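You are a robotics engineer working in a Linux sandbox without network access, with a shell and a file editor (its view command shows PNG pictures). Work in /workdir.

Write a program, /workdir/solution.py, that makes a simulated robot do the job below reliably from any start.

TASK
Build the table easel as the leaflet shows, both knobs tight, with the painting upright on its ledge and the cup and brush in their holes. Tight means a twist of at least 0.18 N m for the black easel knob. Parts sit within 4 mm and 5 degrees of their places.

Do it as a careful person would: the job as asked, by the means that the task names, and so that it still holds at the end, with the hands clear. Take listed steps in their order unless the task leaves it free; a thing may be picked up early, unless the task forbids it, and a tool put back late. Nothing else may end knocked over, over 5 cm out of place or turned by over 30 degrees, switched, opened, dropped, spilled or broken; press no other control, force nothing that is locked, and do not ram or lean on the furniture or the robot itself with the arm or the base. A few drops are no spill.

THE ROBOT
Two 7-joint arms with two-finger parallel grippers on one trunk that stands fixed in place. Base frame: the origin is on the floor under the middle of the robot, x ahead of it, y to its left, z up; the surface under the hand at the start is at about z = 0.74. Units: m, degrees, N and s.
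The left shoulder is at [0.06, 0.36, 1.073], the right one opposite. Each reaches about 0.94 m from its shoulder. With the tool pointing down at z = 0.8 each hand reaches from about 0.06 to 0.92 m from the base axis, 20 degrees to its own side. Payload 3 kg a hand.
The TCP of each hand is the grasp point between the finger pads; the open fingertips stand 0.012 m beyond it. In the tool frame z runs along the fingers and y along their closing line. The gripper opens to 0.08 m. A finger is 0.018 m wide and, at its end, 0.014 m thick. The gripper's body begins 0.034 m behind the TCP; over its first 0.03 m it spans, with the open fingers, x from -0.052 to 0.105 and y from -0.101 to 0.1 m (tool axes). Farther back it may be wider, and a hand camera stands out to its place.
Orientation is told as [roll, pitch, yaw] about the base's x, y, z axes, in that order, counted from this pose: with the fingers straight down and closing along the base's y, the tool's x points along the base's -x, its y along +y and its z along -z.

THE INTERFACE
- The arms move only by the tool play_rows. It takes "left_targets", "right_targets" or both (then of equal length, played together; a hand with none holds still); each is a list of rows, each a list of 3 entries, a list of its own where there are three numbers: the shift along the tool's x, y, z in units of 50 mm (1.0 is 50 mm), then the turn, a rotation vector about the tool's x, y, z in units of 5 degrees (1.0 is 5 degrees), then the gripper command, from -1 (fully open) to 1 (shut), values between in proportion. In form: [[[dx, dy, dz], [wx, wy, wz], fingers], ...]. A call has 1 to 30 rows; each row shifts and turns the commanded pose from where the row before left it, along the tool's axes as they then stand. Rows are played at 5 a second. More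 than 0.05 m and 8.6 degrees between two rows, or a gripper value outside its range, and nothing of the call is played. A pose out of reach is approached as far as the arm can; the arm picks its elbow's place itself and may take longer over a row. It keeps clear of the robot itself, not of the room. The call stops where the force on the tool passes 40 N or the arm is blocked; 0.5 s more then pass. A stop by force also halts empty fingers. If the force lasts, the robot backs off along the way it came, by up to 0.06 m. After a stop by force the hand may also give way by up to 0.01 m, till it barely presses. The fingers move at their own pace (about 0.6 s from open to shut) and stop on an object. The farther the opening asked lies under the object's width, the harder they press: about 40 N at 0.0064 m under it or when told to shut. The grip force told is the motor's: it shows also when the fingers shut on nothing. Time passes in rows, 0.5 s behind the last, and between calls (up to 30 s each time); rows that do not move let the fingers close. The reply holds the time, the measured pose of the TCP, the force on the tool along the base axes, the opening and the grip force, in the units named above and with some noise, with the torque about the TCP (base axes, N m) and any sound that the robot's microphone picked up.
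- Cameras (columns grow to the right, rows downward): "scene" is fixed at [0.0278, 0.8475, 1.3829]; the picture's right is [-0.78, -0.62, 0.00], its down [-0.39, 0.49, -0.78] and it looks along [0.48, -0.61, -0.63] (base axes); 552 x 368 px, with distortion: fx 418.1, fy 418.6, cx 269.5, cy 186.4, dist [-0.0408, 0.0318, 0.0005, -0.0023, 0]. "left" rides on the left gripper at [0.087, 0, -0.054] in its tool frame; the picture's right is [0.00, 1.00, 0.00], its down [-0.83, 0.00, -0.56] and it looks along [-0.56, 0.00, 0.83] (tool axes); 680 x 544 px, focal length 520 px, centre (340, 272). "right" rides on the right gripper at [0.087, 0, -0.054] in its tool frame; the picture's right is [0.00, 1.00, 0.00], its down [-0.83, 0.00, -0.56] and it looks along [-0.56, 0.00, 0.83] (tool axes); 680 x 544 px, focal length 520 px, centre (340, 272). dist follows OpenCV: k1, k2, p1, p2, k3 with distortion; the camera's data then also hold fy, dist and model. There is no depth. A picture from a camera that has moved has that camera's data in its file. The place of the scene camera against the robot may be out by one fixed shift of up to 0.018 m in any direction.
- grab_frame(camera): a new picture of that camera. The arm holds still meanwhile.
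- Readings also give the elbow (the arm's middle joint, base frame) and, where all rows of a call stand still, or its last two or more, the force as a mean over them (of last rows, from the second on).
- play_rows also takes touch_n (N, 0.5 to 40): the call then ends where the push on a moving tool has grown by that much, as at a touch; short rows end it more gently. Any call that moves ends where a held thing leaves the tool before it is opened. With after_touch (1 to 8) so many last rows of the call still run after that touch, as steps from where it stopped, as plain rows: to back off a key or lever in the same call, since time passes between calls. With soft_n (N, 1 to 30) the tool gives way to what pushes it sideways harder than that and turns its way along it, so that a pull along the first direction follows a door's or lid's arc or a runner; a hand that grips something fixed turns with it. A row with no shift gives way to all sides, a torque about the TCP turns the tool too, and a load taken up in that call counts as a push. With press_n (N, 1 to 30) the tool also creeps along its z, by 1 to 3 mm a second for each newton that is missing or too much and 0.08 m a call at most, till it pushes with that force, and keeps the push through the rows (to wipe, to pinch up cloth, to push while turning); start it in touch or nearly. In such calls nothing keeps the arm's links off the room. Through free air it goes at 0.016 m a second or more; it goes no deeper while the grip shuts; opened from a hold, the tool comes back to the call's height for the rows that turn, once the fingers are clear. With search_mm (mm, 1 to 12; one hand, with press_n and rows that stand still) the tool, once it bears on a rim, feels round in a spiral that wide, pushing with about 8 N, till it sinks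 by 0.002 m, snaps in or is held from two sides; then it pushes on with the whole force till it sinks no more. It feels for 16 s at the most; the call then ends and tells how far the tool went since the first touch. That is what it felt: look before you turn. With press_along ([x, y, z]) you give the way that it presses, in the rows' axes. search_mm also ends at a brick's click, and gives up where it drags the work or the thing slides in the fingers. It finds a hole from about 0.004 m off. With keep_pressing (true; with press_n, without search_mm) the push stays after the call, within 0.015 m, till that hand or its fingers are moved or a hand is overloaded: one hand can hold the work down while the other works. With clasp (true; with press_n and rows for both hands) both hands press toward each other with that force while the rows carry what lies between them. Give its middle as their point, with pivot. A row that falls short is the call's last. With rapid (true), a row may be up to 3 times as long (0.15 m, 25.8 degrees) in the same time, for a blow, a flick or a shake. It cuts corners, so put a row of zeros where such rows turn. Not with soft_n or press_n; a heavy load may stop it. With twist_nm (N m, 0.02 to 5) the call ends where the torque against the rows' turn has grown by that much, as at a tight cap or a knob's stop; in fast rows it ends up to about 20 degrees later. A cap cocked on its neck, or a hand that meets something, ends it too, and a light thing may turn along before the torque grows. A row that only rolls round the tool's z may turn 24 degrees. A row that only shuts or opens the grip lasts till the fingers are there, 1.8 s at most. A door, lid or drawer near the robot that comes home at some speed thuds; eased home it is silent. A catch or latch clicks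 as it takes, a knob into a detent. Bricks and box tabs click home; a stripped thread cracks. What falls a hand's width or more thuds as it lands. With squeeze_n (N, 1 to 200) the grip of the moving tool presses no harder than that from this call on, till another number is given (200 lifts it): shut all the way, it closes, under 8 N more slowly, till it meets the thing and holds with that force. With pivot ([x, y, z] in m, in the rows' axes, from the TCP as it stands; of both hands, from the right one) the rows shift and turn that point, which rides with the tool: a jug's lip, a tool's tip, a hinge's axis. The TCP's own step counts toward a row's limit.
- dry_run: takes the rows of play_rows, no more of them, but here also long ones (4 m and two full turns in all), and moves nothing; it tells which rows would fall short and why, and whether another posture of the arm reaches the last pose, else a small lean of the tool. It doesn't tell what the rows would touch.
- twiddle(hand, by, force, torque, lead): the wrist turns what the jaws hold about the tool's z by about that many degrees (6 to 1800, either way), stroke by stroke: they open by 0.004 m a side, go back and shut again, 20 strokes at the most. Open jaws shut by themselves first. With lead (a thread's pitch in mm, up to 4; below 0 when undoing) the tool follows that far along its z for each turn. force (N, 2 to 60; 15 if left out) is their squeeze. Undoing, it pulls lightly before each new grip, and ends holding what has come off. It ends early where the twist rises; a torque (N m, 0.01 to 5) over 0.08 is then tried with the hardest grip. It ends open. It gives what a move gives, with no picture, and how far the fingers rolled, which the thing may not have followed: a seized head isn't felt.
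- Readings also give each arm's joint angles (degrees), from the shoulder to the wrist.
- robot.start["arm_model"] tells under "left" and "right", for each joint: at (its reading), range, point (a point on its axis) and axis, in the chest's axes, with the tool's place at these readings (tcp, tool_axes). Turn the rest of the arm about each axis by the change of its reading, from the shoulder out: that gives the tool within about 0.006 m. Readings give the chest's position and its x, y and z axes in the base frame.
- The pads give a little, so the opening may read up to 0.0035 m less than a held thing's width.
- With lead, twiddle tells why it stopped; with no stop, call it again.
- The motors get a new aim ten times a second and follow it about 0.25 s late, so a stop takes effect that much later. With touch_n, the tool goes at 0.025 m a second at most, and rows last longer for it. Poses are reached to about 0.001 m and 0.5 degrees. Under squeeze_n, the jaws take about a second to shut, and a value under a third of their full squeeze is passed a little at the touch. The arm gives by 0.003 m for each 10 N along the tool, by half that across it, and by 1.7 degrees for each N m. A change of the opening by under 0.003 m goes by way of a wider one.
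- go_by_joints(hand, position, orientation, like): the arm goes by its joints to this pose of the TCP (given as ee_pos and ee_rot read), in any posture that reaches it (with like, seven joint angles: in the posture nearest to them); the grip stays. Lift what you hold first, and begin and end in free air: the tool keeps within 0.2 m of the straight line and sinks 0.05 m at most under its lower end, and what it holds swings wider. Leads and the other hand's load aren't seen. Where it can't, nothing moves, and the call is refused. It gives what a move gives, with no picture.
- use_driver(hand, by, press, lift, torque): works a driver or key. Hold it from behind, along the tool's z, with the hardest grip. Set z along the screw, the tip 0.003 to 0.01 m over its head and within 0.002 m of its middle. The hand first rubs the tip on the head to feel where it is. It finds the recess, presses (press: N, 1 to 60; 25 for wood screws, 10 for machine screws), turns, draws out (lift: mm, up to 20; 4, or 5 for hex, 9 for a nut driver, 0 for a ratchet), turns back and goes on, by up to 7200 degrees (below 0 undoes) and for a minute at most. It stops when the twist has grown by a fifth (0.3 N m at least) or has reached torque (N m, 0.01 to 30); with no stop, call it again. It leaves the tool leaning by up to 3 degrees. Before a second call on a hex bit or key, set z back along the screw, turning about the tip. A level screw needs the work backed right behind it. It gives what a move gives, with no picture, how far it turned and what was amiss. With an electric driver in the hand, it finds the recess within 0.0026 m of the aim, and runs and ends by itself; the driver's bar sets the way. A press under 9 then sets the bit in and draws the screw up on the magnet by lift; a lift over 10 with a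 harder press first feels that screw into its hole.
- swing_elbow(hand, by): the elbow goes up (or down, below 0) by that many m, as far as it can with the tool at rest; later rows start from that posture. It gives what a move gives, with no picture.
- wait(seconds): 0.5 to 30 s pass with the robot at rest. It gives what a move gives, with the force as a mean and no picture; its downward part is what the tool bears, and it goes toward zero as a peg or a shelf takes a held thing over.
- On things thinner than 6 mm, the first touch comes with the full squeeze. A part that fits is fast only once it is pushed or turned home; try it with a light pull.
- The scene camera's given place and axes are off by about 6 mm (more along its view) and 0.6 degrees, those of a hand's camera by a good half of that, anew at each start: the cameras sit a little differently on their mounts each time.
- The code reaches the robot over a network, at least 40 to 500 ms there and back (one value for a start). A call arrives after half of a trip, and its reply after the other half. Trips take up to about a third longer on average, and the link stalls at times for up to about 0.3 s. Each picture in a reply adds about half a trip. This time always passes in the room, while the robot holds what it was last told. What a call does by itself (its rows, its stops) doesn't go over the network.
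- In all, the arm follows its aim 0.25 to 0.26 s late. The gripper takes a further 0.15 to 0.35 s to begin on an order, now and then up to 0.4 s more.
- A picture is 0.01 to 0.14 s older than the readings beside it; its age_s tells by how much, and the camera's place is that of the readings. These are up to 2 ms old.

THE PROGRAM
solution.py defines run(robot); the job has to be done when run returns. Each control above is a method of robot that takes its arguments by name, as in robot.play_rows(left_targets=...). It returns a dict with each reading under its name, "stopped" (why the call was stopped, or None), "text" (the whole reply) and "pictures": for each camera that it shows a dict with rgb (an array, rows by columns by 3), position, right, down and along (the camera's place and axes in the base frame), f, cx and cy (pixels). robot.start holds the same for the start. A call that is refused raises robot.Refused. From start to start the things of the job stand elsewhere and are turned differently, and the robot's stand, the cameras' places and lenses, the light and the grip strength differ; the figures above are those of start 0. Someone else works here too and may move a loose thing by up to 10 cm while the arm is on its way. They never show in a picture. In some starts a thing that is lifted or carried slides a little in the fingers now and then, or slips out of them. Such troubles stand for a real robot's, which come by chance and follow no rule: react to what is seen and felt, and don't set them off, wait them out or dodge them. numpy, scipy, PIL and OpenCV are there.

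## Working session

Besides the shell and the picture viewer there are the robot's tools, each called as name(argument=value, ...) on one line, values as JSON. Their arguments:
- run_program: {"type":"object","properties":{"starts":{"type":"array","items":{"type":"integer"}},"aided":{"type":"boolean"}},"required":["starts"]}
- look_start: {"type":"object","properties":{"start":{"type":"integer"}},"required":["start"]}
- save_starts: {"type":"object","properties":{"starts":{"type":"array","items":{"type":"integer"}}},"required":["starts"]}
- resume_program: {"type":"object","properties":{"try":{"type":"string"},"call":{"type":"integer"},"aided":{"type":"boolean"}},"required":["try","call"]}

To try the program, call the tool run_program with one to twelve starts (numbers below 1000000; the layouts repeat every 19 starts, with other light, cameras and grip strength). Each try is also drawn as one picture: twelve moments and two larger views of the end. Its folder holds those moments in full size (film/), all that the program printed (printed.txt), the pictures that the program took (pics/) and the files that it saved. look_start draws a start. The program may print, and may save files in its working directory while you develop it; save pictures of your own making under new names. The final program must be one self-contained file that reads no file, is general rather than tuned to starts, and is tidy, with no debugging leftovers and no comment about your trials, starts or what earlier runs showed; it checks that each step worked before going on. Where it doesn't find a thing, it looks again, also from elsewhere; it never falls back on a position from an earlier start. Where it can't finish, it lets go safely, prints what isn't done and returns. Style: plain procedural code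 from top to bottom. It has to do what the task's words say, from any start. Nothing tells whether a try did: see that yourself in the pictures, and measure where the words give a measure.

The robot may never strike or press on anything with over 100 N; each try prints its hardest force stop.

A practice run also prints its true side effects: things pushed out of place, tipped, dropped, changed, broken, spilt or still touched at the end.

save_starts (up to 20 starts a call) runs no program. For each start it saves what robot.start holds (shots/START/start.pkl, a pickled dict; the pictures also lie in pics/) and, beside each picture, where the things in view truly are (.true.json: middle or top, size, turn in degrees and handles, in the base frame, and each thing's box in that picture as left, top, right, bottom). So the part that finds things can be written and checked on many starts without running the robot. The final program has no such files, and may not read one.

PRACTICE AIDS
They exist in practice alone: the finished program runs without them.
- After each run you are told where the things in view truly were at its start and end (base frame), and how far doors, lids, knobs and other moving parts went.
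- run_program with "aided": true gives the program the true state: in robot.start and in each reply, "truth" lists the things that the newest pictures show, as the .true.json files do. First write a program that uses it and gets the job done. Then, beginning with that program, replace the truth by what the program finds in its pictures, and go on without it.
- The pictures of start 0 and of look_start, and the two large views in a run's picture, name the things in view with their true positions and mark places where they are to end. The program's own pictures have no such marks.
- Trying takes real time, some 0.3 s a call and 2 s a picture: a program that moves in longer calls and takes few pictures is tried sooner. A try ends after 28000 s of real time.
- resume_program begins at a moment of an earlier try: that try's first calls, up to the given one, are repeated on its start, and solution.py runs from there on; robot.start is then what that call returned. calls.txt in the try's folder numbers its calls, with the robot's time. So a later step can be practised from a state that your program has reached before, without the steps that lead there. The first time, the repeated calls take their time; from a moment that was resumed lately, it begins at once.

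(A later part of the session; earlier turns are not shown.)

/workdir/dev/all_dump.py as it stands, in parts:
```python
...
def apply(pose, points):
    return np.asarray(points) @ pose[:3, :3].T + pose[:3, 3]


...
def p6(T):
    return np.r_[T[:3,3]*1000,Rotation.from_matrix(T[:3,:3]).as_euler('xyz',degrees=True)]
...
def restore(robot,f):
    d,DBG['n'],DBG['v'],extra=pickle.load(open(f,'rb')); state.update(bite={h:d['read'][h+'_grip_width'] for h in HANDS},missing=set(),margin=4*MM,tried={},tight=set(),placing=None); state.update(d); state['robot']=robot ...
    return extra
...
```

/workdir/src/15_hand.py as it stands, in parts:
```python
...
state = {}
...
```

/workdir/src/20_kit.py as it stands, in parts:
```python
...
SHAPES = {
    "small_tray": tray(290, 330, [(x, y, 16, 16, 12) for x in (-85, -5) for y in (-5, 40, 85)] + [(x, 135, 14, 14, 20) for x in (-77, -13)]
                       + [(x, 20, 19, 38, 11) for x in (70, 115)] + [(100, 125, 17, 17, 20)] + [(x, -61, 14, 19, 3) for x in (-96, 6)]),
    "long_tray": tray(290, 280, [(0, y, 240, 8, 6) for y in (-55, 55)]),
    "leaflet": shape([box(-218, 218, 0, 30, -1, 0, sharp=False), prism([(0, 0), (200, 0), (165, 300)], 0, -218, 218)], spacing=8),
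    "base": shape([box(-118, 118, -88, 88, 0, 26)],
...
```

View /workdir/dev/a.png

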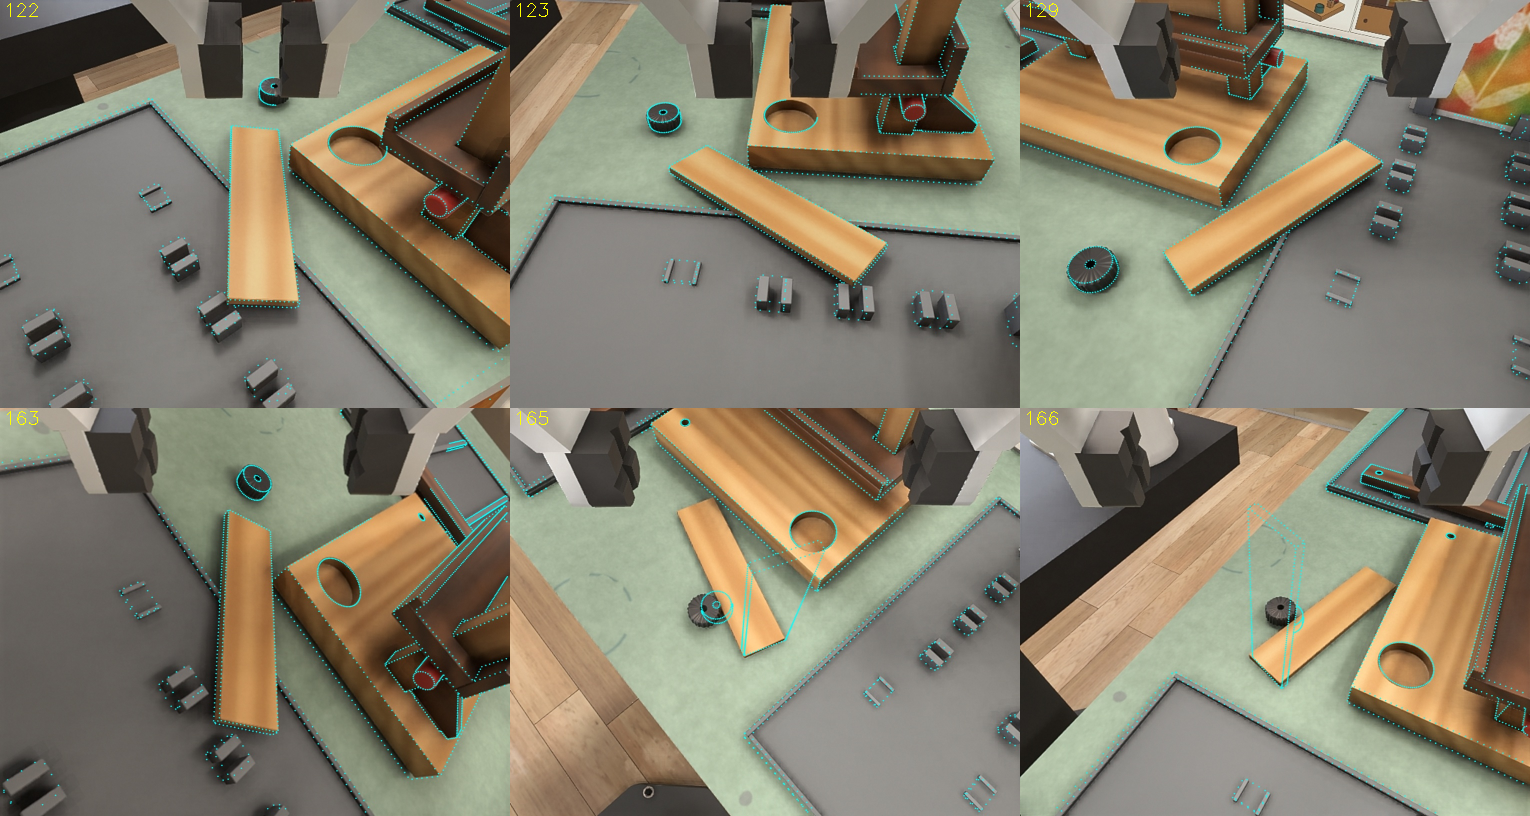

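```bash
cd /workdir/dev; export OMP_NUM_THREADS=1 OPENBLAS_NUM_THREADS=1; cat ../src/15_hand.py ../src/35_room.py ../src/20_kit.py; cat > t1.py <<'E'
from env import *
restore(None,'../runs/046_start57/c0896.pkl')
P=state['poses']['slat 2']; print(p6(P), apply(P,SHAPES['slat']['middle'])*1000); print(apply(P,SHAPES['slat']['corners'])*1000, state['table'])
print(p6(state['poses']['small_tray']))
E
python3 t1.py
```

```text
# ---------------------------------------------------------------- the robot's own shape (tool frame) and reach

DOWN = np.diag([-1.0, 1.0, -1.0])
FINGER = [box(-9, 9, 0, 14, -14, 12), prism([(1, -14), (14, -14), (26, -30), (26, -36), (1, -36)], 0, -10.5, 10.5)]
PALM = [prism([(-20, -34), (20, -34), (31, -75), (31, -105), (-31, -105), (-31, -75)], 1, -102, 102),
        box(-52, -20, -16, 16, -90, -45),
        prism([(28, -98), (80, -60), (99, -50), (112, -72), (95, -90), (28, -114)], 1, -17, 17),
        cylinder(46, -215, -105)]
FINGER_SKIN = np.vstack([skin_of(piece, 5 * MM) for piece in FINGER])
PALM_SKIN = np.vstack([skin_of(piece, 9 * MM) for piece in PALM])
LINK = [cylinder(65, -40, 400)]
LINK_RADIUS = 0.06
# The forearm bulges toward the robot's middle: how far aside, and how far back from the wrist.
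BULGE = np.array([(0.075, 0), (0.06, 0.07), (0.035, 0.14)])
ARM_SPACING = np.r_[0.205, 0.195, [0.18] * 19]
EASY_POSTURE = np.array([0, -10, 0, 110, 0, 70, -45.0])
COMFORT = [(-110, -75, -70, 34, -100, 0, -360), (110, 100, 70, 170, 100, 180, 360)]

state = {}


def finger_poses(width):
    return [frame(rotation=turn(Z, angle)) @ frame((0, width / 2, 0)) for angle in (0, 180)]


def arm_chain(hand, angles):
    """For rows of joint angles: a point on each joint's axis, the axes, and the tool's poses."""
    model = state["arm"][hand]
    rotation, shift = np.tile(np.eye(3), (len(angles), 1, 1)), np.zeros((len(angles), 3))
    points, axes = [], []
    for joint in range(7):
        points.append(rotation @ model["point"][joint] + shift)
        axes.append(rotation @ model["axis"][joint])
        step = Rotation.from_rotvec(axes[-1] * np.radians(angles[:, joint] - model["at"][joint])[:, None]).as_matrix()
        rotation, shift = step @ rotation, np.einsum("nij,nj->ni", step, shift - points[-1]) + points[-1]
    poses = np.tile(np.eye(4), (len(angles), 1, 1))
    poses[:, :3, :3], poses[:, :3, 3] = rotation, shift
    return np.stack(points, 1), np.stack(axes, 1), poses @ model["tool"]


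def wrist_roll(hand, poses):
    """The tool's spin about the vertical, counted within the wrist's range, and the last joint's angle for it."""
    quaternion = Rotation.from_matrix(poses[..., :3, :3] @ DOWN).as_quat()
    spin = np.degrees(2 * np.arctan2(quaternion[..., 2], quaternion[..., 3]))
    bearing = yaw_of((poses[..., :3, 3] - state["arm"][hand]["point"][0]).T)
    side = 1 if hand == "left" else -1
    roll = wrap(side * (spin - bearing) - EASY_POSTURE[6]) + EASY_POSTURE[6]
    return bearing + side * roll, roll


def postures(hand, poses, start=None):
    """The joints' angles for tool poses, and how many degrees they have to spare (below zero: out of reach).

    Given start angles, the poses are a path, which the arm follows with the least motion of its joints.
    """
    low, high = state["arm"][hand]["range"].T
    angles = np.tile(EASY_POSTURE if start is None else start, (len(poses), 1))
    if start is None:
        angles[:, 6] = wrist_roll(hand, poses)[1]
    for round_number in range(24):
        aims = poses if start is None else poses[np.arange(len(poses)) * min(round_number + 1, 21) // 21]
        points, axes, tools = arm_chain(hand, angles)
        twist = Rotation.from_matrix(aims[:, :3, :3] @ tools[:, :3, :3].transpose(0, 2, 1)).as_rotvec()
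        miss = np.hstack([aims[:, :3, 3] - tools[:, :3, 3], 0.3 * twist])
        rates = np.concatenate([np.cross(axes, tools[:, None, :3, 3] - points), 0.3 * axes], axis=2)
        pull = np.radians(EASY_POSTURE - angles) * (1, 1, 1, 1, 1, 1, 0) * (0.3 if round_number < 16 and start is None else 0)
        wanted = miss - np.einsum("njk,nj->nk", rates, pull)
        normal = rates.transpose(0, 2, 1) @ rates + 4e-4 * np.eye(6)
        change = pull + (rates @ np.linalg.solve(normal, wanted[..., None]))[..., 0]
        angles = angles + np.degrees(change / np.maximum(1, np.abs(change).max(1, keepdims=True) / 0.35))
    spare = np.minimum(angles - np.maximum(low, COMFORT[0]), np.minimum(high, COMFORT[1]) - angles).min(1)
    return angles, np.where(np.linalg.norm(miss, axis=1) < MM, spare, -90)


def spine_points(hand, angles):
    """For rows of joint angles: points along the arm from its shoulder to the TCP, and points in the forearm's bulge."""
    points, axes, poses = arm_chain(hand, angles)
    knots = [points[:, 0], points[:, 3], points[:, 4], poses[:, :3, 3] - 0.21 * poses[:, :3, 2], poses[:, :3, 3]]
    runs = [a + share * (b - a) for a, b, count in zip(knots, knots[1:], (5, 9, 2, 4)) for share in np.arange(count) / count]
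    ways = np.stack([axes[:, 5], axes[:, 4]], 1) * (-1 if hand == "left" else 1) * [[1], [-1]]
    return np.stack(runs + knots[-1:], 1), points[:, 4:5] + BULGE @ ways


def parked(hand):
    return frame((0.34, 0.68 if hand == "left" else -0.68, 1.2), DOWN)


# ---------------------------------------------------------------- keeping clear

def kind_of(name):
    return name.split()[0]


def parts_now(without=()):
    """(kind, pose) of every known thing, also of those in a hand; a missing one counts where it was last seen."""
    held = {name: tool(hand) @ grip for hand, (name, grip) in state["held"].items()}
    return [(kind_of(name), pose) for name, pose in {**state["poses"], **held}.items() if name not in without]


def bodies_of(parts):
    return [(pose, SHAPES[kind]["solids"]) for kind, pose in parts]


def hand_bodies(pose, width):
    return [(pose, PALM)] + [(pose @ finger, FINGER) for finger in finger_poses(width)]


def arm_bodies(hand):
    points = arm_chain(hand, joints(hand)[None])[0][0]
    links = [(frame(points[a], align(Z, unit(points[b] - points[a]))), LINK) for a, b in ((1, 3), (3, 4))]
    return links + hand_bodies(tool(hand), opening(hand))


def spine_now(hand):
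    return spine_points(hand, joints(hand)[None])[0][0]


def spine_parked(hand):
    return spine_points(hand, state["home"][hand][None])[0][0]


def other(hand):
    return HANDS[1 - HANDS.index(hand)]


def distances(bodies, points, limit, table=True):
    """How far each point is from the table and the (pose, pieces) bodies, up to limit."""
    flat = points.reshape(-1, 3)
    columns = np.ascontiguousarray(flat.T)
    nearest = np.minimum(columns[2] - state["table"] * table, limit)
    for pose, pieces in bodies:
        corners = apply(pose, np.vstack([piece["corners"] for piece in pieces]))
        low, high = corners.min(0) - limit, corners.max(0) + limit
        near = np.nonzero(columns[2] < high[2])[0]
        for axis in (1, 0, 2):
            values = columns[axis, near]
            near = near[(values > low[axis]) & (values < high[axis])]
        if len(near):
            local = apply(inverse(pose), flat[near]).T
            for piece in pieces:
                sides = piece["planes"][:, :3] @ local + piece["planes"][:, 3:]
                away = sides.max(0)
                if len(sides) == 6:
                    away = np.minimum(away, 0) + np.sqrt((np.maximum(sides, 0) ** 2).sum(0))
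                nearest[near] = np.minimum(nearest[near], away)
    return nearest.reshape(points.shape[:-1])


def carried(poses, points):
    return points @ poses[:, :3, :3].transpose(0, 2, 1) + poses[:, None, :3, 3]


def finger_points(width):
    return np.vstack([apply(finger, FINGER_SKIN) for finger in finger_poses(width)])


def finger_room(poses, width, bodies, limit=0.012):
    return distances(bodies, carried(poses, finger_points(width)), limit).min(1)


def palm_room(poses, bodies, limit=0.012):
    return distances(bodies, carried(poses, PALM_SKIN), limit + state["margin"]).min(1) - state["margin"]


def link_room(hand, angles, bodies, limit):
    """For rows of joint angles: the forearm's spare room, and the arm's spine."""
    spine, bulge = spine_points(hand, angles)
    return distances(bodies, np.hstack([spine[:, 5:17], bulge]), limit + LINK_RADIUS).min(1) - LINK_RADIUS, spine


def arm_room(hand, poses, bodies, mate, limit=0.012, passing=False):
    """Spare room of the arm's links at each tool pose, from bodies, from the other arm's spine and from the joints' limits.

    Passing means that the poses are a path from where the arm is; less is asked for there than where the hand has to work.
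    """
    reserve, slack = (3, 0.02) if passing else (28, 0)
    angles, spare = postures(hand, poses)
    room, spine = link_room(hand, angles, bodies, 0.15 if passing else limit)
    if passing and room.min() < 0.15 and spare.min() > 0:
        room = link_room(hand, postures(hand, poses, joints(hand))[0], bodies, limit)[0] + 6 * MM
    apart = (np.linalg.norm(spine[:, 5:, None] - mate, axis=-1) - ARM_SPACING).min((1, 2)) + slack
    return np.min([np.minimum(room, limit), 0.014 * (spare / reserve - 1 / 7), apart / 3], axis=0)


def room_along(hand, poses, limit=0.012, loaded=True):
    """Spare room of the whole arm and its load at each pose of a path."""
    poses = np.array(poses)
    load = state["held"].get(hand)
    bodies = bodies_of(parts_now(load[:1] if load else ()))
    mate = arm_bodies(other(hand))
    room = np.min([finger_room(poses, opening(hand), bodies, limit), palm_room(poses, bodies, limit),
                   distances(mate, carried(poses, PALM_SKIN[::3]), limit + 0.02, False).min(1) - 0.02,
                   arm_room(hand, poses, bodies, spine_now(other(hand)), limit, True)], axis=0)
    if load and loaded:
        skin = apply(load[1], SHAPES[kind_of(load[0])]["skin"])
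        room = np.minimum(room, distances(bodies + mate, carried(poses, skin), limit).min(1))
    return room

# ---------------------------------------------------------------- the kit
# Axes of every part as it sits in the easel: x to the right, y to the back, z up.

def tray(width, depth, holders):
    """An open tray; holders are (x, y, width, depth, height)."""
    x, y = width / 2, depth / 2
    rims = [box(-x, x, -y, 4 - y, 0, 10), box(-x, x, y - 4, y, 0, 10), box(-x, 4 - x, -y, y, 0, 10), box(x - 4, x, -y, y, 0, 10)]
    blocks = [box(u - w / 2, u + w / 2, v - d / 2, v + d / 2, 6, 6 + h) for u, v, w, d, h in holders]
    return shape([box(-x, x, -y, y, 0, 6)] + rims + blocks, spacing=5)


SHAPES = {
    "small_tray": tray(290, 330, [(x, y, 16, 16, 12) for x in (-85, -5) for y in (-5, 40, 85)] + [(x, 135, 14, 14, 20) for x in (-77, -13)]
                       + [(x, 20, 19, 38, 11) for x in (70, 115)] + [(100, 125, 17, 17, 20)] + [(x, -61, 14, 19, 3) for x in (-96, 6)]),
    "long_tray": tray(290, 280, [(0, y, 240, 8, 6) for y in (-55, 55)]),
    "leaflet": shape([box(-218, 218, 0, 30, -1, 0, sharp=False), prism([(0, 0), (200, 0), (165, 300)], 0, -218, 218)], spacing=8),
    "base": shape([box(-118, 118, -88, 88, 0, 26)],
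                  lines=[edge for x in (-85, 85) for edge in rectangle(x, 22, 26, 20.8, 24.8) + rectangle(x, 57, 26, 11, 31)],
                  rings=[((-95, -62, 26), Z, 4.35), ((80, -58, 26), Z, 20.8)], spacing=4),
    "upright": shape([box(-10, 4, -12, 12, 0, 198), box(4, 10, -12, 12, 0, 73), box(4, 10, -12, -3.65, 73, 198),
                      box(4, 10, 3.65, 12, 73, 198), cylinder(2.6, 198, 217, -2)],
                     rings=[((x, 0, 56), X, 3.4) for x in (-10, 10)], rods=[(199, 215, 2.6, 2.6, -2)], spacing=2.5),
    "brace": shape([prism([(0, 0), (45, 0), (45, 8), (11, 33), (0, 33)], 0, -5, 5), box(-5, 5, 7.5, 37.5, -14, 0)], spacing=1.5),
    "peg": shape([cylinder(7, -22, 0), cylinder(3, 0, 20)], rings=[((0, 0, -22), Z, 6.5), ((0, 0, 0), Z, 6.8), ((0, 0, 20), Z, 2.2)],
                 rods=[(-20, -1, 7, 7, 0), (1, 18.5, 3, 3, 0)]),
    "ledge": shape([box(-112, 112, -46, -13, 0, 13), box(-74, 74, -13, 13, 0, 13), box(-112, -96, -13, 13, 0, 13),
                    box(96, 112, -13, 13, 0, 13), box(-112, 112, 13, 21, 0, 34), box(-112, 112, -46, -40, 13, 21)], spacing=3),
    "slat": shape([box(-80, 80, -3, 3, 0, 39)], spacing=2.5),
    "rail": shape([box(-104, 104, -14, 14, 0, 12)], rings=[((x, 0, z), Z, 4) for x in (-87, 87) for z in (0, 12)], spacing=2.5),
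    "stud": shape([cylinder(2.6, 198, 217, -2)], rings=[((-2, 0, 217), Z, 2)], rods=[(199, 216, 2.6, 2.6, -2)] * 2),
    "knob": shape([cylinder(13.5, 3.3, 14), cylinder(8.5, 0, 3.3)], rods=[(4, 12.5, 13.7, 13.7, 0), (0.3, 3, 8.5, 8.5, 0)],
                  rings=[((0, 0, z), Z, r) for z, r in ((14, 12.9), (14, 3), (3.3, 13.4), (0, 8.5), (0, 3))]),
    "painting": shape([box(-52.5, 52.5, -2, 2, 0, 150)], spacing=2.5),
    "cup": shape([cylinder(20, 0, 34)], rings=[((0, 0, 0), Z, 20), ((0, 0, 34), Z, 20), ((0, 0, 34), Z, 17)], rods=[(1, 33, 20, 20, 0)]),
    "brush": shape([cylinder(4, 0, 154)], rods=[(0, 130, 4, 4, 0)]),
}


PAINTING_HOLDER = frame_mm(-45, 135, 6)
HOLES = [(-85, 22, 17), (85, 22, 17), (-85, 57, 17), (85, 57, 17), (-95, -62, 6), (80, -58, 23)]
MORTISE = 20
FOOT = 26 - MORTISE
PEG_LEVEL = FOOT + 56
SHELF = PEG_LEVEL + 7 + 13
TOP = FOOT + 198
ENDS = np.array([(-87, 0, 0), (87, 0, 0)]) * MM


def place(pose, entry, on=(), way=-Z, drop=0, hover=None, tips=0):
    """A part's place on the base: its pose, how far before that it enters, the uprights that guide it, which way
    it goes in, how far it may slide by itself, where it waits first, and how far it tips forward when let go."""
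    return {"pose": pose, "entry": entry * MM, "on": ["upright " + side for side in on], "way": way, "drop": drop * MM,
            "hover": (-12 * way if hover is None else np.array(hover)) * MM, "tips": frame(rotation=turn(X, tips))}


# The leaflet's steps, in their order.
PLACES = {
    "upright left": place(frame_mm(-85, 22, FOOT), MORTISE),
    "upright right": place(frame_mm(85, 22, FOOT, turn(Z, 180)), MORTISE),
    "brace left": place(frame_mm(-85, 34.5, 26), 14, hover=(0, 5, 10)),
    "brace right": place(frame_mm(85, 34.5, 26), 14, hover=(0, 5, 10)),
    "peg left": place(frame_mm(-95, 22, PEG_LEVEL, turn(Y, 90)), 20, ["left"], X),
    "peg right": place(frame_mm(95, 22, PEG_LEVEL, turn(Y, -90)), 20, ["right"], -X),
    "ledge placed": place(frame_mm(0, 22, SHELF - 13), TOP - SHELF + 13, HANDS, drop=42, hover=(0, 0, 31), tips=3),
    "slat low": place(frame_mm(0, 22, SHELF), TOP - SHELF, HANDS, drop=42),
    "slat middle": place(frame_mm(0, 22, SHELF + 39), TOP - SHELF - 39, HANDS, drop=54),
    "slat high": place(frame_mm(0, 22, SHELF + 78), TOP - SHELF - 78, HANDS, drop=12),
    "rail placed": place(frame_mm(0, 22, TOP), 19, HANDS),
    "knob left": place(frame_mm(-87, 22, TOP + 12), 7, ["left"], hover=(0, 0, 18)),
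    "knob right": place(frame_mm(87, 22, TOP + 12), 7, ["right"], hover=(0, 0, 18)),
    "painting placed": place(frame_mm(0, -14, SHELF - 2, turn(X, -4)), 11, way=unit(np.array([0, -2, -3])), hover=(0, 0, 12), tips=-5),
    "brush placed": place(frame_mm(-95, -62, 6), 20),
    "cup placed": place(frame_mm(80, -58, 16), 10),
}
[511.12  75.94 753.95  97.16   4.12 145.95] [522.09  91.87 751.53]
[[577.2   30.83 756.72]
 [444.97 120.18 745.24]
 [445.03 121.04 751.17]
 [577.27  31.69 762.66]
 [599.15  62.7  751.88]
 [466.92 152.05 740.39]
 [466.99 152.91 746.33]
 [599.22  63.56 757.82]] 0.74
[536.   -59.67 740.19   0.04   0.03 -89.93]
```

```bash
cd /workdir/runs; grep -n -B28 -A14 "peg left: the base is not" 046_start56/dev.txt | sed -E 's/ cpu=.*//; s/  +/ /g' | cut -c1-170; grep -n "push" 046_start56/dev.txt | head -3
```

```text
146- view 66 55 doubt 0.35
147- anchor 65 0.73 0.69 [ 1.28 0.43 -0.22] [-0.18 0.3 -0.11 -0.07 0.05 -0.03]
148- anchor 66 0.73 0.82 [ 1.28 0.43 -0.22] [-0.2 -0.97 0.41 0. 0.2 0.08]
149- TRUE brace right [0.5 0.22 0.5 ] yaw 0.0 tilt 0 base err [-0.43 -1.51 -0.1 ]
150- seat 1.1 mm 1.3 deg 0.90 0.90 [-0.3 -0.81 1.11 -1.23 0.29 -0.17]
151-== call 375 done brace right t=553
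152- view 67 55 doubt 0.65
153- swing 8 -> 5 [-1.94 1.92 0.9 -0.1 0.17 -0.39]
154- view 68 54 doubt 0.41
155- look_at peg 2 0.84 [-0.64 -0.07 0.48 0. -1.67 -0.4 ]
156- plan 4.9 peg 2 left [ 10. 0. -16.6 0. -70. 0. ] drop 0
157- swing 20 -> 5 [ 2.54 1.23 0.67 0.17 0.07 -0.3 ]
158- last look 0.86 [-0.33 -0.31 -0.13]
159- pick peg 2 width 20.0 [-0.53 -0.28 -0.26 0.24 -0.1 -0.38] dz -0.0 2.25
160- pick peg 2 width 12.7 [-0.11 -0.18 -1.06 0.24 -0.1 -0.38] dz -0.0 2.25
161- ERR peg left [-0.2 0.3 -0.2] [-1.2 -2. 0.5]
162- view 70 0 doubt 2.48
163- anchor 70 0.79 0.80 [-2.05 -0.07 -0.28] [ 0.2 0.24 0.35 0.13 -0.25 0.07]
164- anchor 71 0.79 0.76 [-2.05 -0.07 -0.28] [ 0.27 -0.5 1.63 -0.06 -0.27 -0.11]
165- refit upright left 0.83 [-0.35 0.13 -0. -0.13 -0.27 1.78]
166- load peg 2 0.95 [ 1.31 0.1 0.27 0.01 -0.56 -0.04] 58 64
167- ERR peg left [1.4 0.5 0.1] [ 1. -0.6 0.5]
168- hop [0. 0.] [-113.12 21.55 61.78 89.09 -67.61 92.61] F [-0.03 0.09 -0.1 ] T [ 0.02 -0. -0.03] w12.7 STOP
169- hop [0. 1.2] [-106.82 23.54 62.28 89.09 -67.61 92.61] F [-0.25 -0.82 0.1 ] T [-0.03 0.04 -0.02] w12.7 
170- slide [-98.82 23.88 62.28 89.09 -67.61 92.61] F [-0.09 0.28 -0.5 ] T [-0.02 0. -0.04] w12.7 
171- home [-93.93 24.03 62.45 89.35 -67.6 92.37] F [-1.14 -0.06 0.9 ] T [ 0.01 0.04 -0.02] w12.7 
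172- pushed 5 [-93.32 24.33 63.01 89.65 -67.68 92.04] F [-3.13 0.22 0.3 ] T [ 0.02 0.05 -0.03] w12.7 
173- watch 0.18 72
174:peg left: the base is not where it was
175-== call 429 trouble t=643
176- find base 0.63 [556.3 232.67 739.91 -0.03 -0.01 129.13] [([0.557, 0.232, 0.753], 129.0, 0)] [73, 74, 75]
177- press_peg peg left left 0.5
178- peg left -1.5 F [-1.48 -0.08 0. ] T [ 0.02 -0.02 0.02] w0.0 STOP
179- TRUE peg left [-0.86 -0.18 0. ] yaw 81.0 tilt 93 base err [0.96 0.12 0.13]
180-== call 450 done peg left t=686
181- view 76 50 doubt 0.63
182- RESYNC right 0.006283431141842017 0.5456863110674106
183- view 77 49 doubt 0.41
184- look_at peg 1 0.85 [ 0.06 0.93 -0.46 0. -0.26 1.32]
185- plan 4.2 peg 1 right [ 10. 0. -16.6 0. -70. 0. ] drop 0
186- swing 18 -> 6 [-1.56 -0.48 0.44 0.09 -0.03 -0.1 ]
187- last look 0.87 [ 0.24 0.29 -0.49]
188- pick peg 1 width 12.7 [-0.97 0.38 -0.19 0.03 -0.16 -0.06] dz -0.1 2.25
37:    pushed 5 [-89.36  23.88   5.89  -0.24   0.61  -0.04] F [ 0.69 -1.46  4.1 ] T [-0.22 -0.02 -0.03] w24.0 
73:    pushed 5 [ 88.42  23.67   6.39   0.1    0.44 179.64] F [-1.08 -0.88  2.7 ] T [-0.17 -0.02 -0.04] w23.7 
108:    pushed 5 [-86.6   34.93  26.93  -0.17   0.28   0.13] F [2.94 1.29 5.5 ] T [ 0.06 -0.08 -0.01] w9.4 
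```

```bash
cd /workdir/runs; for s in 50 59 61; do echo "-- $s"; grep -B32 -A22 "the peg does not go in" 046_start$s/dev.txt | grep -v -E "view|anchor|swing" | sed -E 's/ cpu=.*//; s/  +/ /g; s/ T \[[^]]*\]//' | cut -c1-130; done
```

```text
-- 50
 ERR peg right [-0.5 0.1 -1.4] [2.4 0.2 0.5]
 refit upright right 0.86 [-0.9 -0.39 -0. 0.35 0.2 0.59]
 load peg 2 0.92 [-1.05 -0.89 -1.26 0. -1.19 0.04] 56 5 3 63
 ERR peg right [ 0.9 -1. -0.8] [1.8 0.6 0.5]
 hop [0. 0.] [112.95 25.03 62.39 90.77 -67.66 -90.06] F [ 0.83 0.62 -0.5 ] w12.7 STOP
 hop [0. 1.2] [112.91 23.71 62.32 90.51 -67.67 -89.82] F [0.48 0.17 0.2 ] w12.7 STOP
 hop [ 0. -1.2] [111.38 21.69 62.69 90.77 -67.66 -90.06] F [ 1.04 0.54 -0.1 ] w12.7 STOP
 hop [1.04 0.6 ] [111.53 23.43 61.82 90.51 -67.67 -89.82] F [ 0.12 0.62 -0.6 ] w12.7 STOP
 hop [-1.04 -0.6 ] [112.19 22.41 63.19 90.77 -67.66 -90.06] F [ 0.59 -0.63 -1.1 ] w12.7 STOP
 hop [ 1.04 -0.6 ] [109.72 22.68 61.02 90.51 -67.67 -89.82] F [-0.13 -0.52 0. ] w12.7 STOP
 hop [-1.04 0.6 ] [113.02 23.63 64.42 90.51 -67.67 -89.82] F [-0.05 -0.41 1.1 ] w12.7 STOP
 hop [2.2 0. ] [113.85 23.44 60.32 90.51 -67.67 -89.82] F [ 0.22 -0.17 0.3 ] w12.7 STOP
 hop [-2.2 0. ] [112.74 23.59 64.59 90.77 -67.66 -90.06] F [ 1.7 0.13 -0.2 ] w12.7 STOP
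 hop [1.1 1.91] [113.18 25.57 60.89 90.77 -67.66 -90.06] F [ 0.62 -0.83 -0.3 ] w12.7 STOP
 hop [-1.1 -1.91] [112.78 20.87 64.12 90.51 -67.67 -89.82] F [1.04 1.25 0.2 ] w12.7 STOP
 hop [-1.1 1.91] [112.69 24.69 64.29 90.77 -67.66 -90.06] F [ 0.72 -0.1 -0.1 ] w12.7 STOP
 hop [ 1.1 -1.91] [112.91 19.27 60.69 90.77 -67.66 -90.06] F [ 0.54 0.48 -0.3 ] w12.7 STOP
 hop [4.2 0. ] [112.93 22.91 58.99 90.77 -67.66 -90.06] F [1.29 0.88 0.3 ] w12.7 STOP
 hop [-4.2 0. ] [112.51 22.15 67.12 90.51 -67.67 -89.82] F [1.05 0.44 1. ] w12.7 STOP
 hop [0. 3.3] [112.92 26.74 61.99 90.77 -67.66 -90.06] F [ 1.02 -0.06 0.2 ] w12.7 STOP
 hop [ 0. -3.3] [112.23 20.6 62.89 90.77 -67.66 -90.06] F [ 0.69 0.9 -0.5 ] w12.7 STOP
 hop [2.86 1.65] [113.09 23.94 59.69 90.77 -67.66 -90.06] F [ 0.62 -0.12 -0.3 ] w12.7 STOP
 hop [-2.86 -1.65] [112.79 19.36 64.42 90.51 -67.67 -89.82] F [0.87 0.32 0.3 ] w12.7 STOP
 hop [ 2.86 -1.65] [112.94 20.49 58.42 90.51 -67.67 -89.82] F [1.29 0.17 0.7 ] w12.7 STOP
 hop [-2.86 1.65] [112.72 23.69 65.69 90.77 -67.66 -90.06] F [-0.49 -0.87 -0.6 ] w12.7 STOP
peg right: the peg does not go in
== call 617 trouble t=933
 RESYNC left 0.00580325914591375 0.28897488078796724
 ERR peg right [ 1.3 -0.8 -0.8] [0.8 0.5 0.5]
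 RESYNC right 0.005230671742962603 0.20064581664520123
 refit upright right 0.97 [-0.83 -0.4 -0. 0.24 0.22 0.4 ]
 load peg 2 0.92 [ 0.15 -0.03 -0.58 -0.03 0.07 0.09] 42 4 4 63
 ERR peg right [ 0.7 -0.3 -0.6] [ 0.4 -0.4 0.5]
 hop [0. 0.] [113.46 23.32 61.44 89.84 -67.32 -89.11] F [ 0.52 -0.84 -0.3 ] w12.7 STOP
 hop [0. 1.2] [106.26 22.91 62.61 90.13 -67.4 -89.35] F [-0.65 -0.39 -0.6 ] w12.7 
 slide [ 99.81 22.85 61.82 90.09 -67.3 -89.35] F [ 0.73 -0.2 -0.4 ] w12.7 
 home [ 93.24 23.06 62.28 90.39 -67.38 -89.69] F [ 2.85 0.59 -0.9 ] w12.7 
 pushed 5 [ 92.97 22.97 62.06 90.61 -67.27 -90.02] F [6.1 0.44 1.5 ] w12.7 
-- 59
 RESYNC left 0.0062648277060780855 0.2997375901756802
 RESYNC left 0.006060946232140229 0.316908808135955
 refit upright left 0.92 [-0.23 0.28 0. 0.1 -0.03 -0.42]
 load peg 1 0.89 [ 1. 0.3 0.1 -0.19 -1.56 0.46] 55 64 50 60
 ERR peg left [ 0.5 -0. 0.9] [ 0.9 -0.1 0.5]
 hop [0. 0.] [-113.59 22.78 61.85 89.95 -67.57 89.39] F [-0.28 0.78 0.4 ] w12.8 STOP
 hop [0. 1.2] [-111.64 23.37 63.05 89.95 -67.57 89.39] F [ 0.05 -0.5 0.5 ] w12.8 STOP
 hop [ 0. -1.2] [-112.23 22.21 62.95 89.95 -67.57 89.39] F [ 0.68 0.27 -0.1 ] w12.8 STOP
 hop [1.04 0.6 ] [-111.51 22.98 62.82 90.2 -67.56 89.15] F [ 0.37 -1.77 -0.1 ] w12.8 STOP
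 hop [-1.04 -0.6 ] [-113.2 21.72 60.92 90.2 -67.56 89.15] F [-0.96 0.61 -0.2 ] w12.8 STOP
 hop [ 1.04 -0.6 ] [-111.03 22.12 64.52 90.2 -67.56 89.15] F [ 0.12 -0.19 -1.5 ] w12.8 STOP
 hop [-1.04 0.6 ] [-113.2 22.72 61.52 90.2 -67.56 89.15] F [-0.34 0.37 0.5 ] w12.8 STOP
 hop [2.2 0. ] [-111.58 22.57 63.62 90.2 -67.56 89.15] F [-0.82 0.12 -0.7 ] w12.8 STOP
 hop [-2.2 0. ] [-113.33 22.01 60.62 90.2 -67.56 89.15] F [-0.5 -0.05 0.3 ] w12.8 STOP
 hop [1.1 1.91] [-113.26 25.43 63.52 90.2 -67.56 89.15] F [-1.26 -0.52 -0.4 ] w12.8 STOP
 hop [-1.1 -1.91] [-114.74 20.97 60.92 90.2 -67.56 89.15] F [ 0.3 0.03 -0.4 ] w12.8 STOP
 hop [-1.1 1.91] [-113.32 24.22 61.55 89.95 -67.57 89.39] F [-1.57 -0.35 0.2 ] w12.8 STOP
 hop [ 1.1 -1.91] [-108.45 21.37 63.42 90.2 -67.56 89.15] F [0.6 0.06 0.2 ] w12.8 STOP
 hop [4.2 0. ] [-113.06 22.33 65.92 90.2 -67.56 89.15] F [-0.1 -0.01 -0.1 ] w12.8 STOP
 hop [-4.2 0. ] [-113.33 22.01 58.02 90.2 -67.56 89.15] F [-0.32 -0.83 0.4 ] w12.8 STOP
 hop [0. 3.3] [-113.15 26.44 62.22 90.2 -67.56 89.15] F [-0.55 -0.55 -0.6 ] w12.8 STOP
 hop [ 0. -3.3] [-113.36 18.08 62.12 90.2 -67.56 89.15] F [-0.68 -0.27 -0.5 ] w12.8 STOP
 hop [2.86 1.65] [-113.07 24.54 66.22 90.2 -67.56 89.15] F [-1.66 0.54 0.4 ] w12.8 STOP
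 hop [-2.86 -1.65] [-113.47 20.28 59.02 90.2 -67.56 89.15] F [-0.44 -0.64 -0.4 ] w12.8 STOP
 hop [ 2.86 -1.65] [-113.02 21.03 64.85 89.95 -67.57 89.39] F [-1.06 -0.5 0.6 ] w12.8 STOP
 hop [-2.86 1.65] [-113.33 24.32 59.45 89.95 -67.57 89.39] F [-1.21 0.08 0.3 ] w12.8 STOP
peg left: the peg does not go in
== call 546 trouble t=1030
 RESYNC right 0.005950337358577337 0.32618663183768654
 ERR peg left [ 0.3 -0.8 0.2] [ 0.9 -0.1 0.5]
 RESYNC left 0.006062299761517236 0.27432331373753027
 refit upright left 0.91 [-0.32 0.31 0. 0.15 -0.03 -0.05]
 load peg 1 0.88 [ 0.15 -0.59 -0.12 0.05 0.11 -0.09] 60 63 62 61
 ERR peg left [-0.2 0.5 0.7] [0.6 0.6 0.5]
 RESYNC left 0.005531152343270808 0.27313649678698965
 hop [0. 0.] [-105.33 21.28 62.89 89.19 -67.43 90.61] F [ 0.5 1.05 -0.6 ] w12.8 
 slide [-99.97 22.01 62.69 89.19 -67.43 90.61] F [0.1 0.01 0.2 ] w12.8 
 home [-93.45 22.95 63.36 89.44 -67.41 90.37] F [-0.81 0.02 -1.2 ] w12.8 STOP
 pushed 5 [-92.5 23.27 63.19 90. -67.47 89.89] F [-4.47 -0.54 0.4 ] w12.8 
-- 61
 refit upright left 0.92 [-0.3 0.36 0. -0.09 -0.28 -0.02]
 load peg 2 0.83 [-1.12 -1.46 -1.82 -0.02 1.31 0.14] 66 29 27 65
 ERR peg left [-2.1 1.5 -0.7] [-2.2 1.2 0.5]
 hop [0. 0.] [-112.8 22.78 62.35 89.31 -60.22 90.7 ] F [ 0.01 -0.8 -0.3 ] w12.7 STOP
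 hop [0. 1.2] [-113.02 23.58 62.15 89.31 -60.22 90.7 ] F [-0.1 0.1 -0.2] w12.7 STOP
 hop [ 0. -1.2] [-114.1 21.46 61.92 89.51 -60.21 90.53] F [-1.38 -1.22 0.6 ] w12.7 STOP
 hop [1.04 0.6 ] [-113.51 22.17 63.92 89.51 -60.21 90.53] F [-0.71 0.79 -0.6 ] w12.7 STOP
 hop [-1.04 -0.6 ] [-113.6 22.57 61.75 89.31 -60.22 90.7 ] F [-0.2 -0.2 -0. ] w12.7 STOP
 hop [ 1.04 -0.6 ] [-112.7 21.88 63.32 89.51 -60.21 90.53] F [-0.61 0.69 -0.4 ] w12.7 STOP
 hop [-1.04 0.6 ] [-114.3 22.76 61.65 89.31 -60.22 90.7 ] F [ 0.32 -0.99 0.8 ] w12.7 STOP
 hop [2.2 0. ] [-112.71 22.28 63.32 89.51 -60.21 90.53] F [-0.2 -0.2 -0.7] w12.7 STOP
 hop [-2.2 0. ] [-114.21 22.15 59.72 89.51 -60.21 90.53] F [-0.4 -0.01 -0.4 ] w12.7 STOP
 hop [1.1 1.91] [-108.35 24.96 63.22 89.51 -60.21 90.53] F [-0.39 -0.41 -0.3 ] w12.7 STOP
 hop [-1.1 -1.91] [-114.07 20.16 60.82 89.51 -60.21 90.53] F [ 0.31 -0.59 0.9 ] w12.7 STOP
 hop [-1.1 1.91] [-113.85 24.46 61.12 89.51 -60.21 90.53] F [-1.4 -0.02 0.6 ] w12.7 STOP
 hop [ 1.1 -1.91] [-113.78 20.46 63.52 89.51 -60.21 90.53] F [-0.5 0.09 -0.1 ] w12.7 STOP
 hop [4.2 0. ] [-113.71 22.46 65.92 89.51 -60.21 90.53] F [-0.8 -0.21 0.1 ] w12.7 STOP
 hop [-4.2 0. ] [-114.02 22.76 57.92 89.51 -60.21 90.53] F [-0.79 -0.81 -0.3 ] w12.7 STOP
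 hop [0. 3.3] [-113.97 26.06 61.32 89.51 -60.21 90.53] F [-1.01 0.58 -1.2 ] w12.7 STOP
 hop [ 0. -3.3] [-113.87 19.43 62.32 89.51 -60.21 90.43] F [-0.29 -0.51 -0.9 ] w12.7 STOP
 hop [2.86 1.65] [-113.66 25.06 64.52 89.51 -60.21 90.53] F [-0.11 0.3 0.7 ] w12.7 STOP
 hop [-2.86 -1.65] [-113.99 20.96 58.52 89.51 -60.21 90.53] F [-1.63 1.57 -0.3 ] w12.7 STOP
 hop [ 2.86 -1.65] [-113.49 21.27 63.82 89.51 -60.21 90.53] F [-1.22 1.08 -0.3 ] w12.7 STOP
 hop [-2.86 1.65] [-114.23 23.65 58.82 89.51 -60.21 90.53] F [-0.52 0.89 0.3 ] w12.7 STOP
peg left: the peg does not go in
== call 503 trouble t=948
 ERR peg left [-1.9 1.2 -0.5] [-1.2 1.2 0.5]
 refit upright left 0.92 [-0.31 0.33 0. -0.07 -0.3 -0.34]
 load peg 2 0.82 [-0.07 0.75 0.4 0. 0.31 -0.05] 56 27 25 57
 ERR peg left [-1.9 1.3 0.1] [-1.3 1.2 0.5]
 hop [0. 0.] [-106. 23.14 62.1 89.46 -67.61 90.28] F [ 0.21 -0.3 -0.6 ] w12.7 
 slide [-99.89 22.46 62. 89.46 -67.61 90.28] F [ 0.11 -0.3 0. ] w12.7 
 home [-93.8 23.17 62.31 89.46 -67.61 90.28] F [-1.38 -1.33 -0.2 ] w12.7 
 pushed 5 [-93.43 23.3 62.56 89.98 -67.58 89.9 ] F [-6.08 -0.92 1.7 ] w12.7 
 TRUE peg left [-0.42 1.32 0. ] yaw -81.0 tilt 93 base err [-1.18 0.03 -0.15]
```

```bash
cd /workdir/runs; grep -B10 -A90 "knob left: the knob slipped" 046_start53/dev.txt | grep -v -E "view|anchor|swing|stroke" | sed -E 's/ cpu=.*//; s/  +/ /g; s/ T \[[^]]*\]//' | cut -c1-200; echo; grep -B6 -A60 "brace right: the brace slipped" 046_start54/dev.txt | grep -v -E "view|anchor|swing|stroke" | sed -E 's/ cpu=.*//; s/  +/ /g; s/ T \[[^]]*\]//' | cut -c1-200
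```

```text
 TRUE rail placed [ 0.5 0.8 -0. ] yaw 179.0 tilt 0 base err [ 1.34 1.16 -0.63]
 seat 2.2 mm 0.7 deg 0.98 0.97 [-0.38 -0.59 0.26 0.52 -0.15 -0.54]
== call 902 done rail placed t=1549
 look_at knob 2 0.90 [-0.96 -1.28 0.34 7.56 1.6 0.11]
 plan 3.7 knob 2 right [ 0. 0. 17. 180. -15. 180.] relay drop 0
 last look 0.70 [1.05 1.49 0.21]
 pick knob 2 width 26.1 [-0.39 -0.07 0.42 0.31 -0.17 -0.02] dz 0.5 5.0
knob left: the knob slipped out of the fingers
== call 921 trouble t=1587
 find knob 2 0.63 [ 702.84 257.65 781.21 89.9 0.01 -156.23] [([0.592, -0.357, 0.747], -114.0, 0)] [141, 142, 143]
 look_at knob 1 0.93 [-0.68 0.63 0.96 2.29 -6.55 -0.11]
 plan 2.9 knob 1 right [ 0. 0. 15. 180. 0. 180.] relay drop 0
 last look 0.83 [ 0.9 -0.08 0.14]
 pick knob 1 width 26.7 [ 0.39 0.55 -0.04 0. 0.17 0.1 ] dz 0.5 3.75
 put_down knob 1 [ 1.1 -0.7 -0.85 0.2 0. -0.11]
== call 959 relay knob left t=1657
 look_at knob 1 0.94 [ 1.72 -0.25 0.53 0.43 0.22 0. ]
 plan 0.0 knob 1 left [ 0. 0. 15. 180. 0. 180.] drop 0
 last look 0.80 [ 0.62 0.55 -0.47]
 pick knob 1 width 26.7 [ 0.15 -0.13 0.3 -0.13 -0.18 0.3 ] dz -0.4 3.5
 load knob 1 0.80 0.80 [ 0.14 0.08 0.08 -0.04 0.01 0. ]
 stud 0.66 [-0.17 0.02 0.41 0.4 -0.75 -0.36]
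 ERR knob left [-1.3 0.3 0.8] [-0.1 1.3 0.9]
 stud [0. 0.] [-89.9 20.74 222.4 0.15 -1.01 4.63] F [ 0.18 -0.68 -0. ] w26.4 STOP
 turned [-90.98 23.25 221.9 0.76 -0.18 -99.27] F [ 1.85 -0.76 2.9 ] w26.3 
== call 1002 caught t=1728
 twiddle 199.0 the twist at the wrist rose to the torque asked for F [ 1.38 -0.16 -0.4 ] w42.2 STOP
 twiddle 19.0 the twist at the wrist rose to the torque asked for F [-0.34 -0.29 -0.9 ] w42.2 STOP
 TRUE knob left [-0.06 0.61 -0. ] yaw -144.0 tilt 0 base err [ 0.12 0.54 -0.43]
 seat 1.2 mm 0.1 deg 0.94 0.94 [-0.29 -0.3 0.05 -0.08 0.08 -0. ]
== call 1024 done knob left t=1833
 press_peg peg left left 0.5
 peg left -0.2 F [-0.34 -0.29 0.3 ] w0.1 STOP
 TRUE peg left [0.7 0.62 0. ] yaw -86.0 tilt 91 base err [ 0.12 0.54 -0.43]
== call 1030 done peg left t=1850
 press_peg peg right left 0.6
 peg left 4.8 F [0.68 0.17 0.4 ] w0.1 STOP
 peg left -1.0 F [ 2.05 -1.13 -0.4 ] w0.1 STOP
 TRUE peg right [ 0.79 -0.96 0. ] yaw -88.0 tilt 92 base err [ 0.12 0.54 -0.43]
== call 1038 done peg right t=1870
 look_at knob 2 0.12 [ 0.57 -2.15 0.22 0.9 -0.01 0.48]
knob right: the knob is not where it was
== call 1044 trouble t=1886
 find knob 2 0.60 [692.92 -74.35 761.15 -14.97 -1.07 48.52] [([0.626, 0.226, 0.963], 112.0, 0)] [156, 157, 158]
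 find knob 2 0.58 [695.55 -86.86 746.34 -1.35 -2.62 12.01] [([0.626, 0.226, 0.963], 112.0, 0)] [159, 160, 161, 162, 163, 164, 165, 166]
 look_at knob 2 0.28 [-2.19 -2.94 -1.62 1.56 -0.65 0.2 ]
knob right: the knob is not where it was
== call 1092 trouble t=1973
 find knob 2 0.57 [696.1 -87.84 746.32 -5.51 0.01 48.01] [([0.626, 0.226, 0.963], 112.0, 0)] [169, 170, 171]
 find knob 2 0.47 [ 603.24 -224.08 747.68 76.49 -0.38 -0.2 ] [([0.626, 0.226, 0.963], 112.0, 0)] [172, 173, 174, 175, 176, 177, 178, 179]
 look_at knob 2 0.85 [-0.17 1.49 0.53 5.6 0.13 0.14]
 plan 10.6 knob 2 left [ 3.7 0. 17. 180. -52. 180. ] relay drop 12
 last look 0.70 [-0.03 0. 0.92]
 pick knob 2 width 27.4 [ 1.11 -1.87 0.85 1.08 0.26 -0.74] dz -0.4 2.75
 put_down knob 2 [ 0.23 0.35 -1.08 -0.02 -0.1 -0.22]
== call 1171 relay knob right t=2130
 look_at knob 2 0.86 [-4.49 0.47 0.17 -0.21 -0.61 0. ]
 plan 0.0 knob 2 left [ 0. 0. 15. 180. 0. 180.] drop 0
 last look 0.84 [-0.32 -0.34 0.36]
 pick knob 2 width 26.8 [-0.42 0.29 -0.06 -0.22 0.17 -0.34] dz -0.6 3.25
 load knob 2 0.72 0.78 [ 0.83 0.95 -1.09 -0.05 -0.15 0. ]
 stud 0.62 [ 0.25 0.07 -0.37 -0.56 -0.1 0.11]
 ERR knob right [nan nan nan] [0.1 0. 0.1]
 stud [0. 0.] [ 87.93 20.03 223.13 0.23 -0.37 80.5 ] F [-0.38 -0.92 -0.1 ] w26.5 STOP
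 turned [ 89.63 20.73 223.04 -0.22 0.23 -23.9 ] F [-3. -0.78 0.4 ] w26.6 
== call 1210 caught t=2186

 look_at brace 2 0.86 [ 0.86 0.02 -0.33 0.04 0.87 -0.46]
 plan 5.3 brace 2 left [ 0. 46. 16. 180. 15. 90.] drop 0
 last look 0.92 [-0.95 0.17 0.88]
 pick brace 2 width 9.2 [-0.38 -0.48 0.45 0.19 -0.01 -0.36] dz 0.0 0.0
brace right: the brace slipped out of the fingers
== call 307 trouble t=586
 RESYNC left 0.03789438343972648 0.4082723186888341
 find brace 2 0.32 [ 270.96 -381.57 758.49 0.01 -0.15 -5.71] [([0.51, -0.182, 0.777], -85.0, 21), ([0.448, 0.235, 0.776], 2.0, 0)] [56, 57, 58]
 find brace 2 0.65 [ 488.99 -185.3 760.81 -0.04 0.49 -78.57] [([0.51, -0.182, 0.777], -85.0, 21), ([0.448, 0.235, 0.776], 2.0, 0)] [59, 60, 61, 62, 63, 64, 65, 66]
 look_at brace 2 0.76 [ 0.81 -2.25 2.55 -1.14 -18.79 -6.14]
 plan 1.9 brace 2 left [ 0. 20. 19. 180. 41. 90.] drop 0
 last look 0.60 [ 2.34 0.14 -1.24]
 pick brace 2 width 9.6 [-0.16 0.22 0.21 0.22 0.15 -0.34] dz 0.0 0.0
 ERR brace right [-0.1 1.6 -4.5] [ 2.2 -3. -0. ]
 load brace 2 0.77 [-5.6 0.02 -0.89 0.1 0.22 0.08] 47 64 44 82
 ERR brace right [-0.5 -1.8 -0.3] [ 0.1 -1. -0. ]
 put_down brace 2 [ 0.14 0.02 0.74 -0.4 0.07 -0.15]
brace right: the brace has slid in the fingers
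== call 395 trouble t=744
 look_at brace 2 0.88 [ 2.91 -0.23 -1.22 -0.29 0.68 0.8 ]
 plan 1.8 brace 2 left [ 0. 20. 19. 180. 41. 90.] drop 0
 last look 0.87 [-0.2 -0.54 0.88]
 pick brace 2 width 9.6 [-0.13 -0.06 0.07 -0.03 -0.02 0.09] dz 0.0 0.0
 ERR brace right [ 0.4 -0.7 -0.1] [ 0.1 -1. -0. ]
 load brace 2 0.83 [-0.88 0.13 0.66 0.14 0.52 0.03] 66 45 69 89
 ERR brace right [ 0.5 -1.8 0.1] [ 0.5 -1.1 -0. ]
 leans 4.5 3.2
 touch [84.16 34.3 42.89 -5.97 7.96 -0.38] F [ 0.08 -0.7 0.4 ] w9.6 STOP
 stood [85.48 34.35 36.39 -0.07 0.15 -0.11] F [-4.58 -5.46 0.7 ] w9.6 
 pushed 5 [85.37 34.26 27.08 0.23 -0.37 -0.05] F [-3.8 0.02 1.6 ] w9.6 
 pushed 5 [85.27 34.23 26.71 0.43 -0.37 -0.05] F [-1.64 -1.35 3.1 ] w9.6 
 TRUE brace right [1.04 0.03 0.5 ] yaw 0.0 tilt 0 base err [ 0.37 -0.81 -0.21]
 seat 0.8 mm 2.1 deg 0.71 0.78 [ 0.18 0.4 -0.71 0.88 1.91 -0.16]
== call 448 done brace right t=842
 look_at peg 1 0.86 [-0.22 -0.33 0.46 -0. -0.6 0.25]
 plan 3.8 peg 1 right [ 9.9 0. -18.7 0. -62. 0. ] drop 0
 last look 1.00 [-0.23 0.41 -0.36]
 pick peg 1 width 12.7 [ 0.6 0.02 -0.24 -0.27 -0.18 -0.06] dz -0.1 2.0
```

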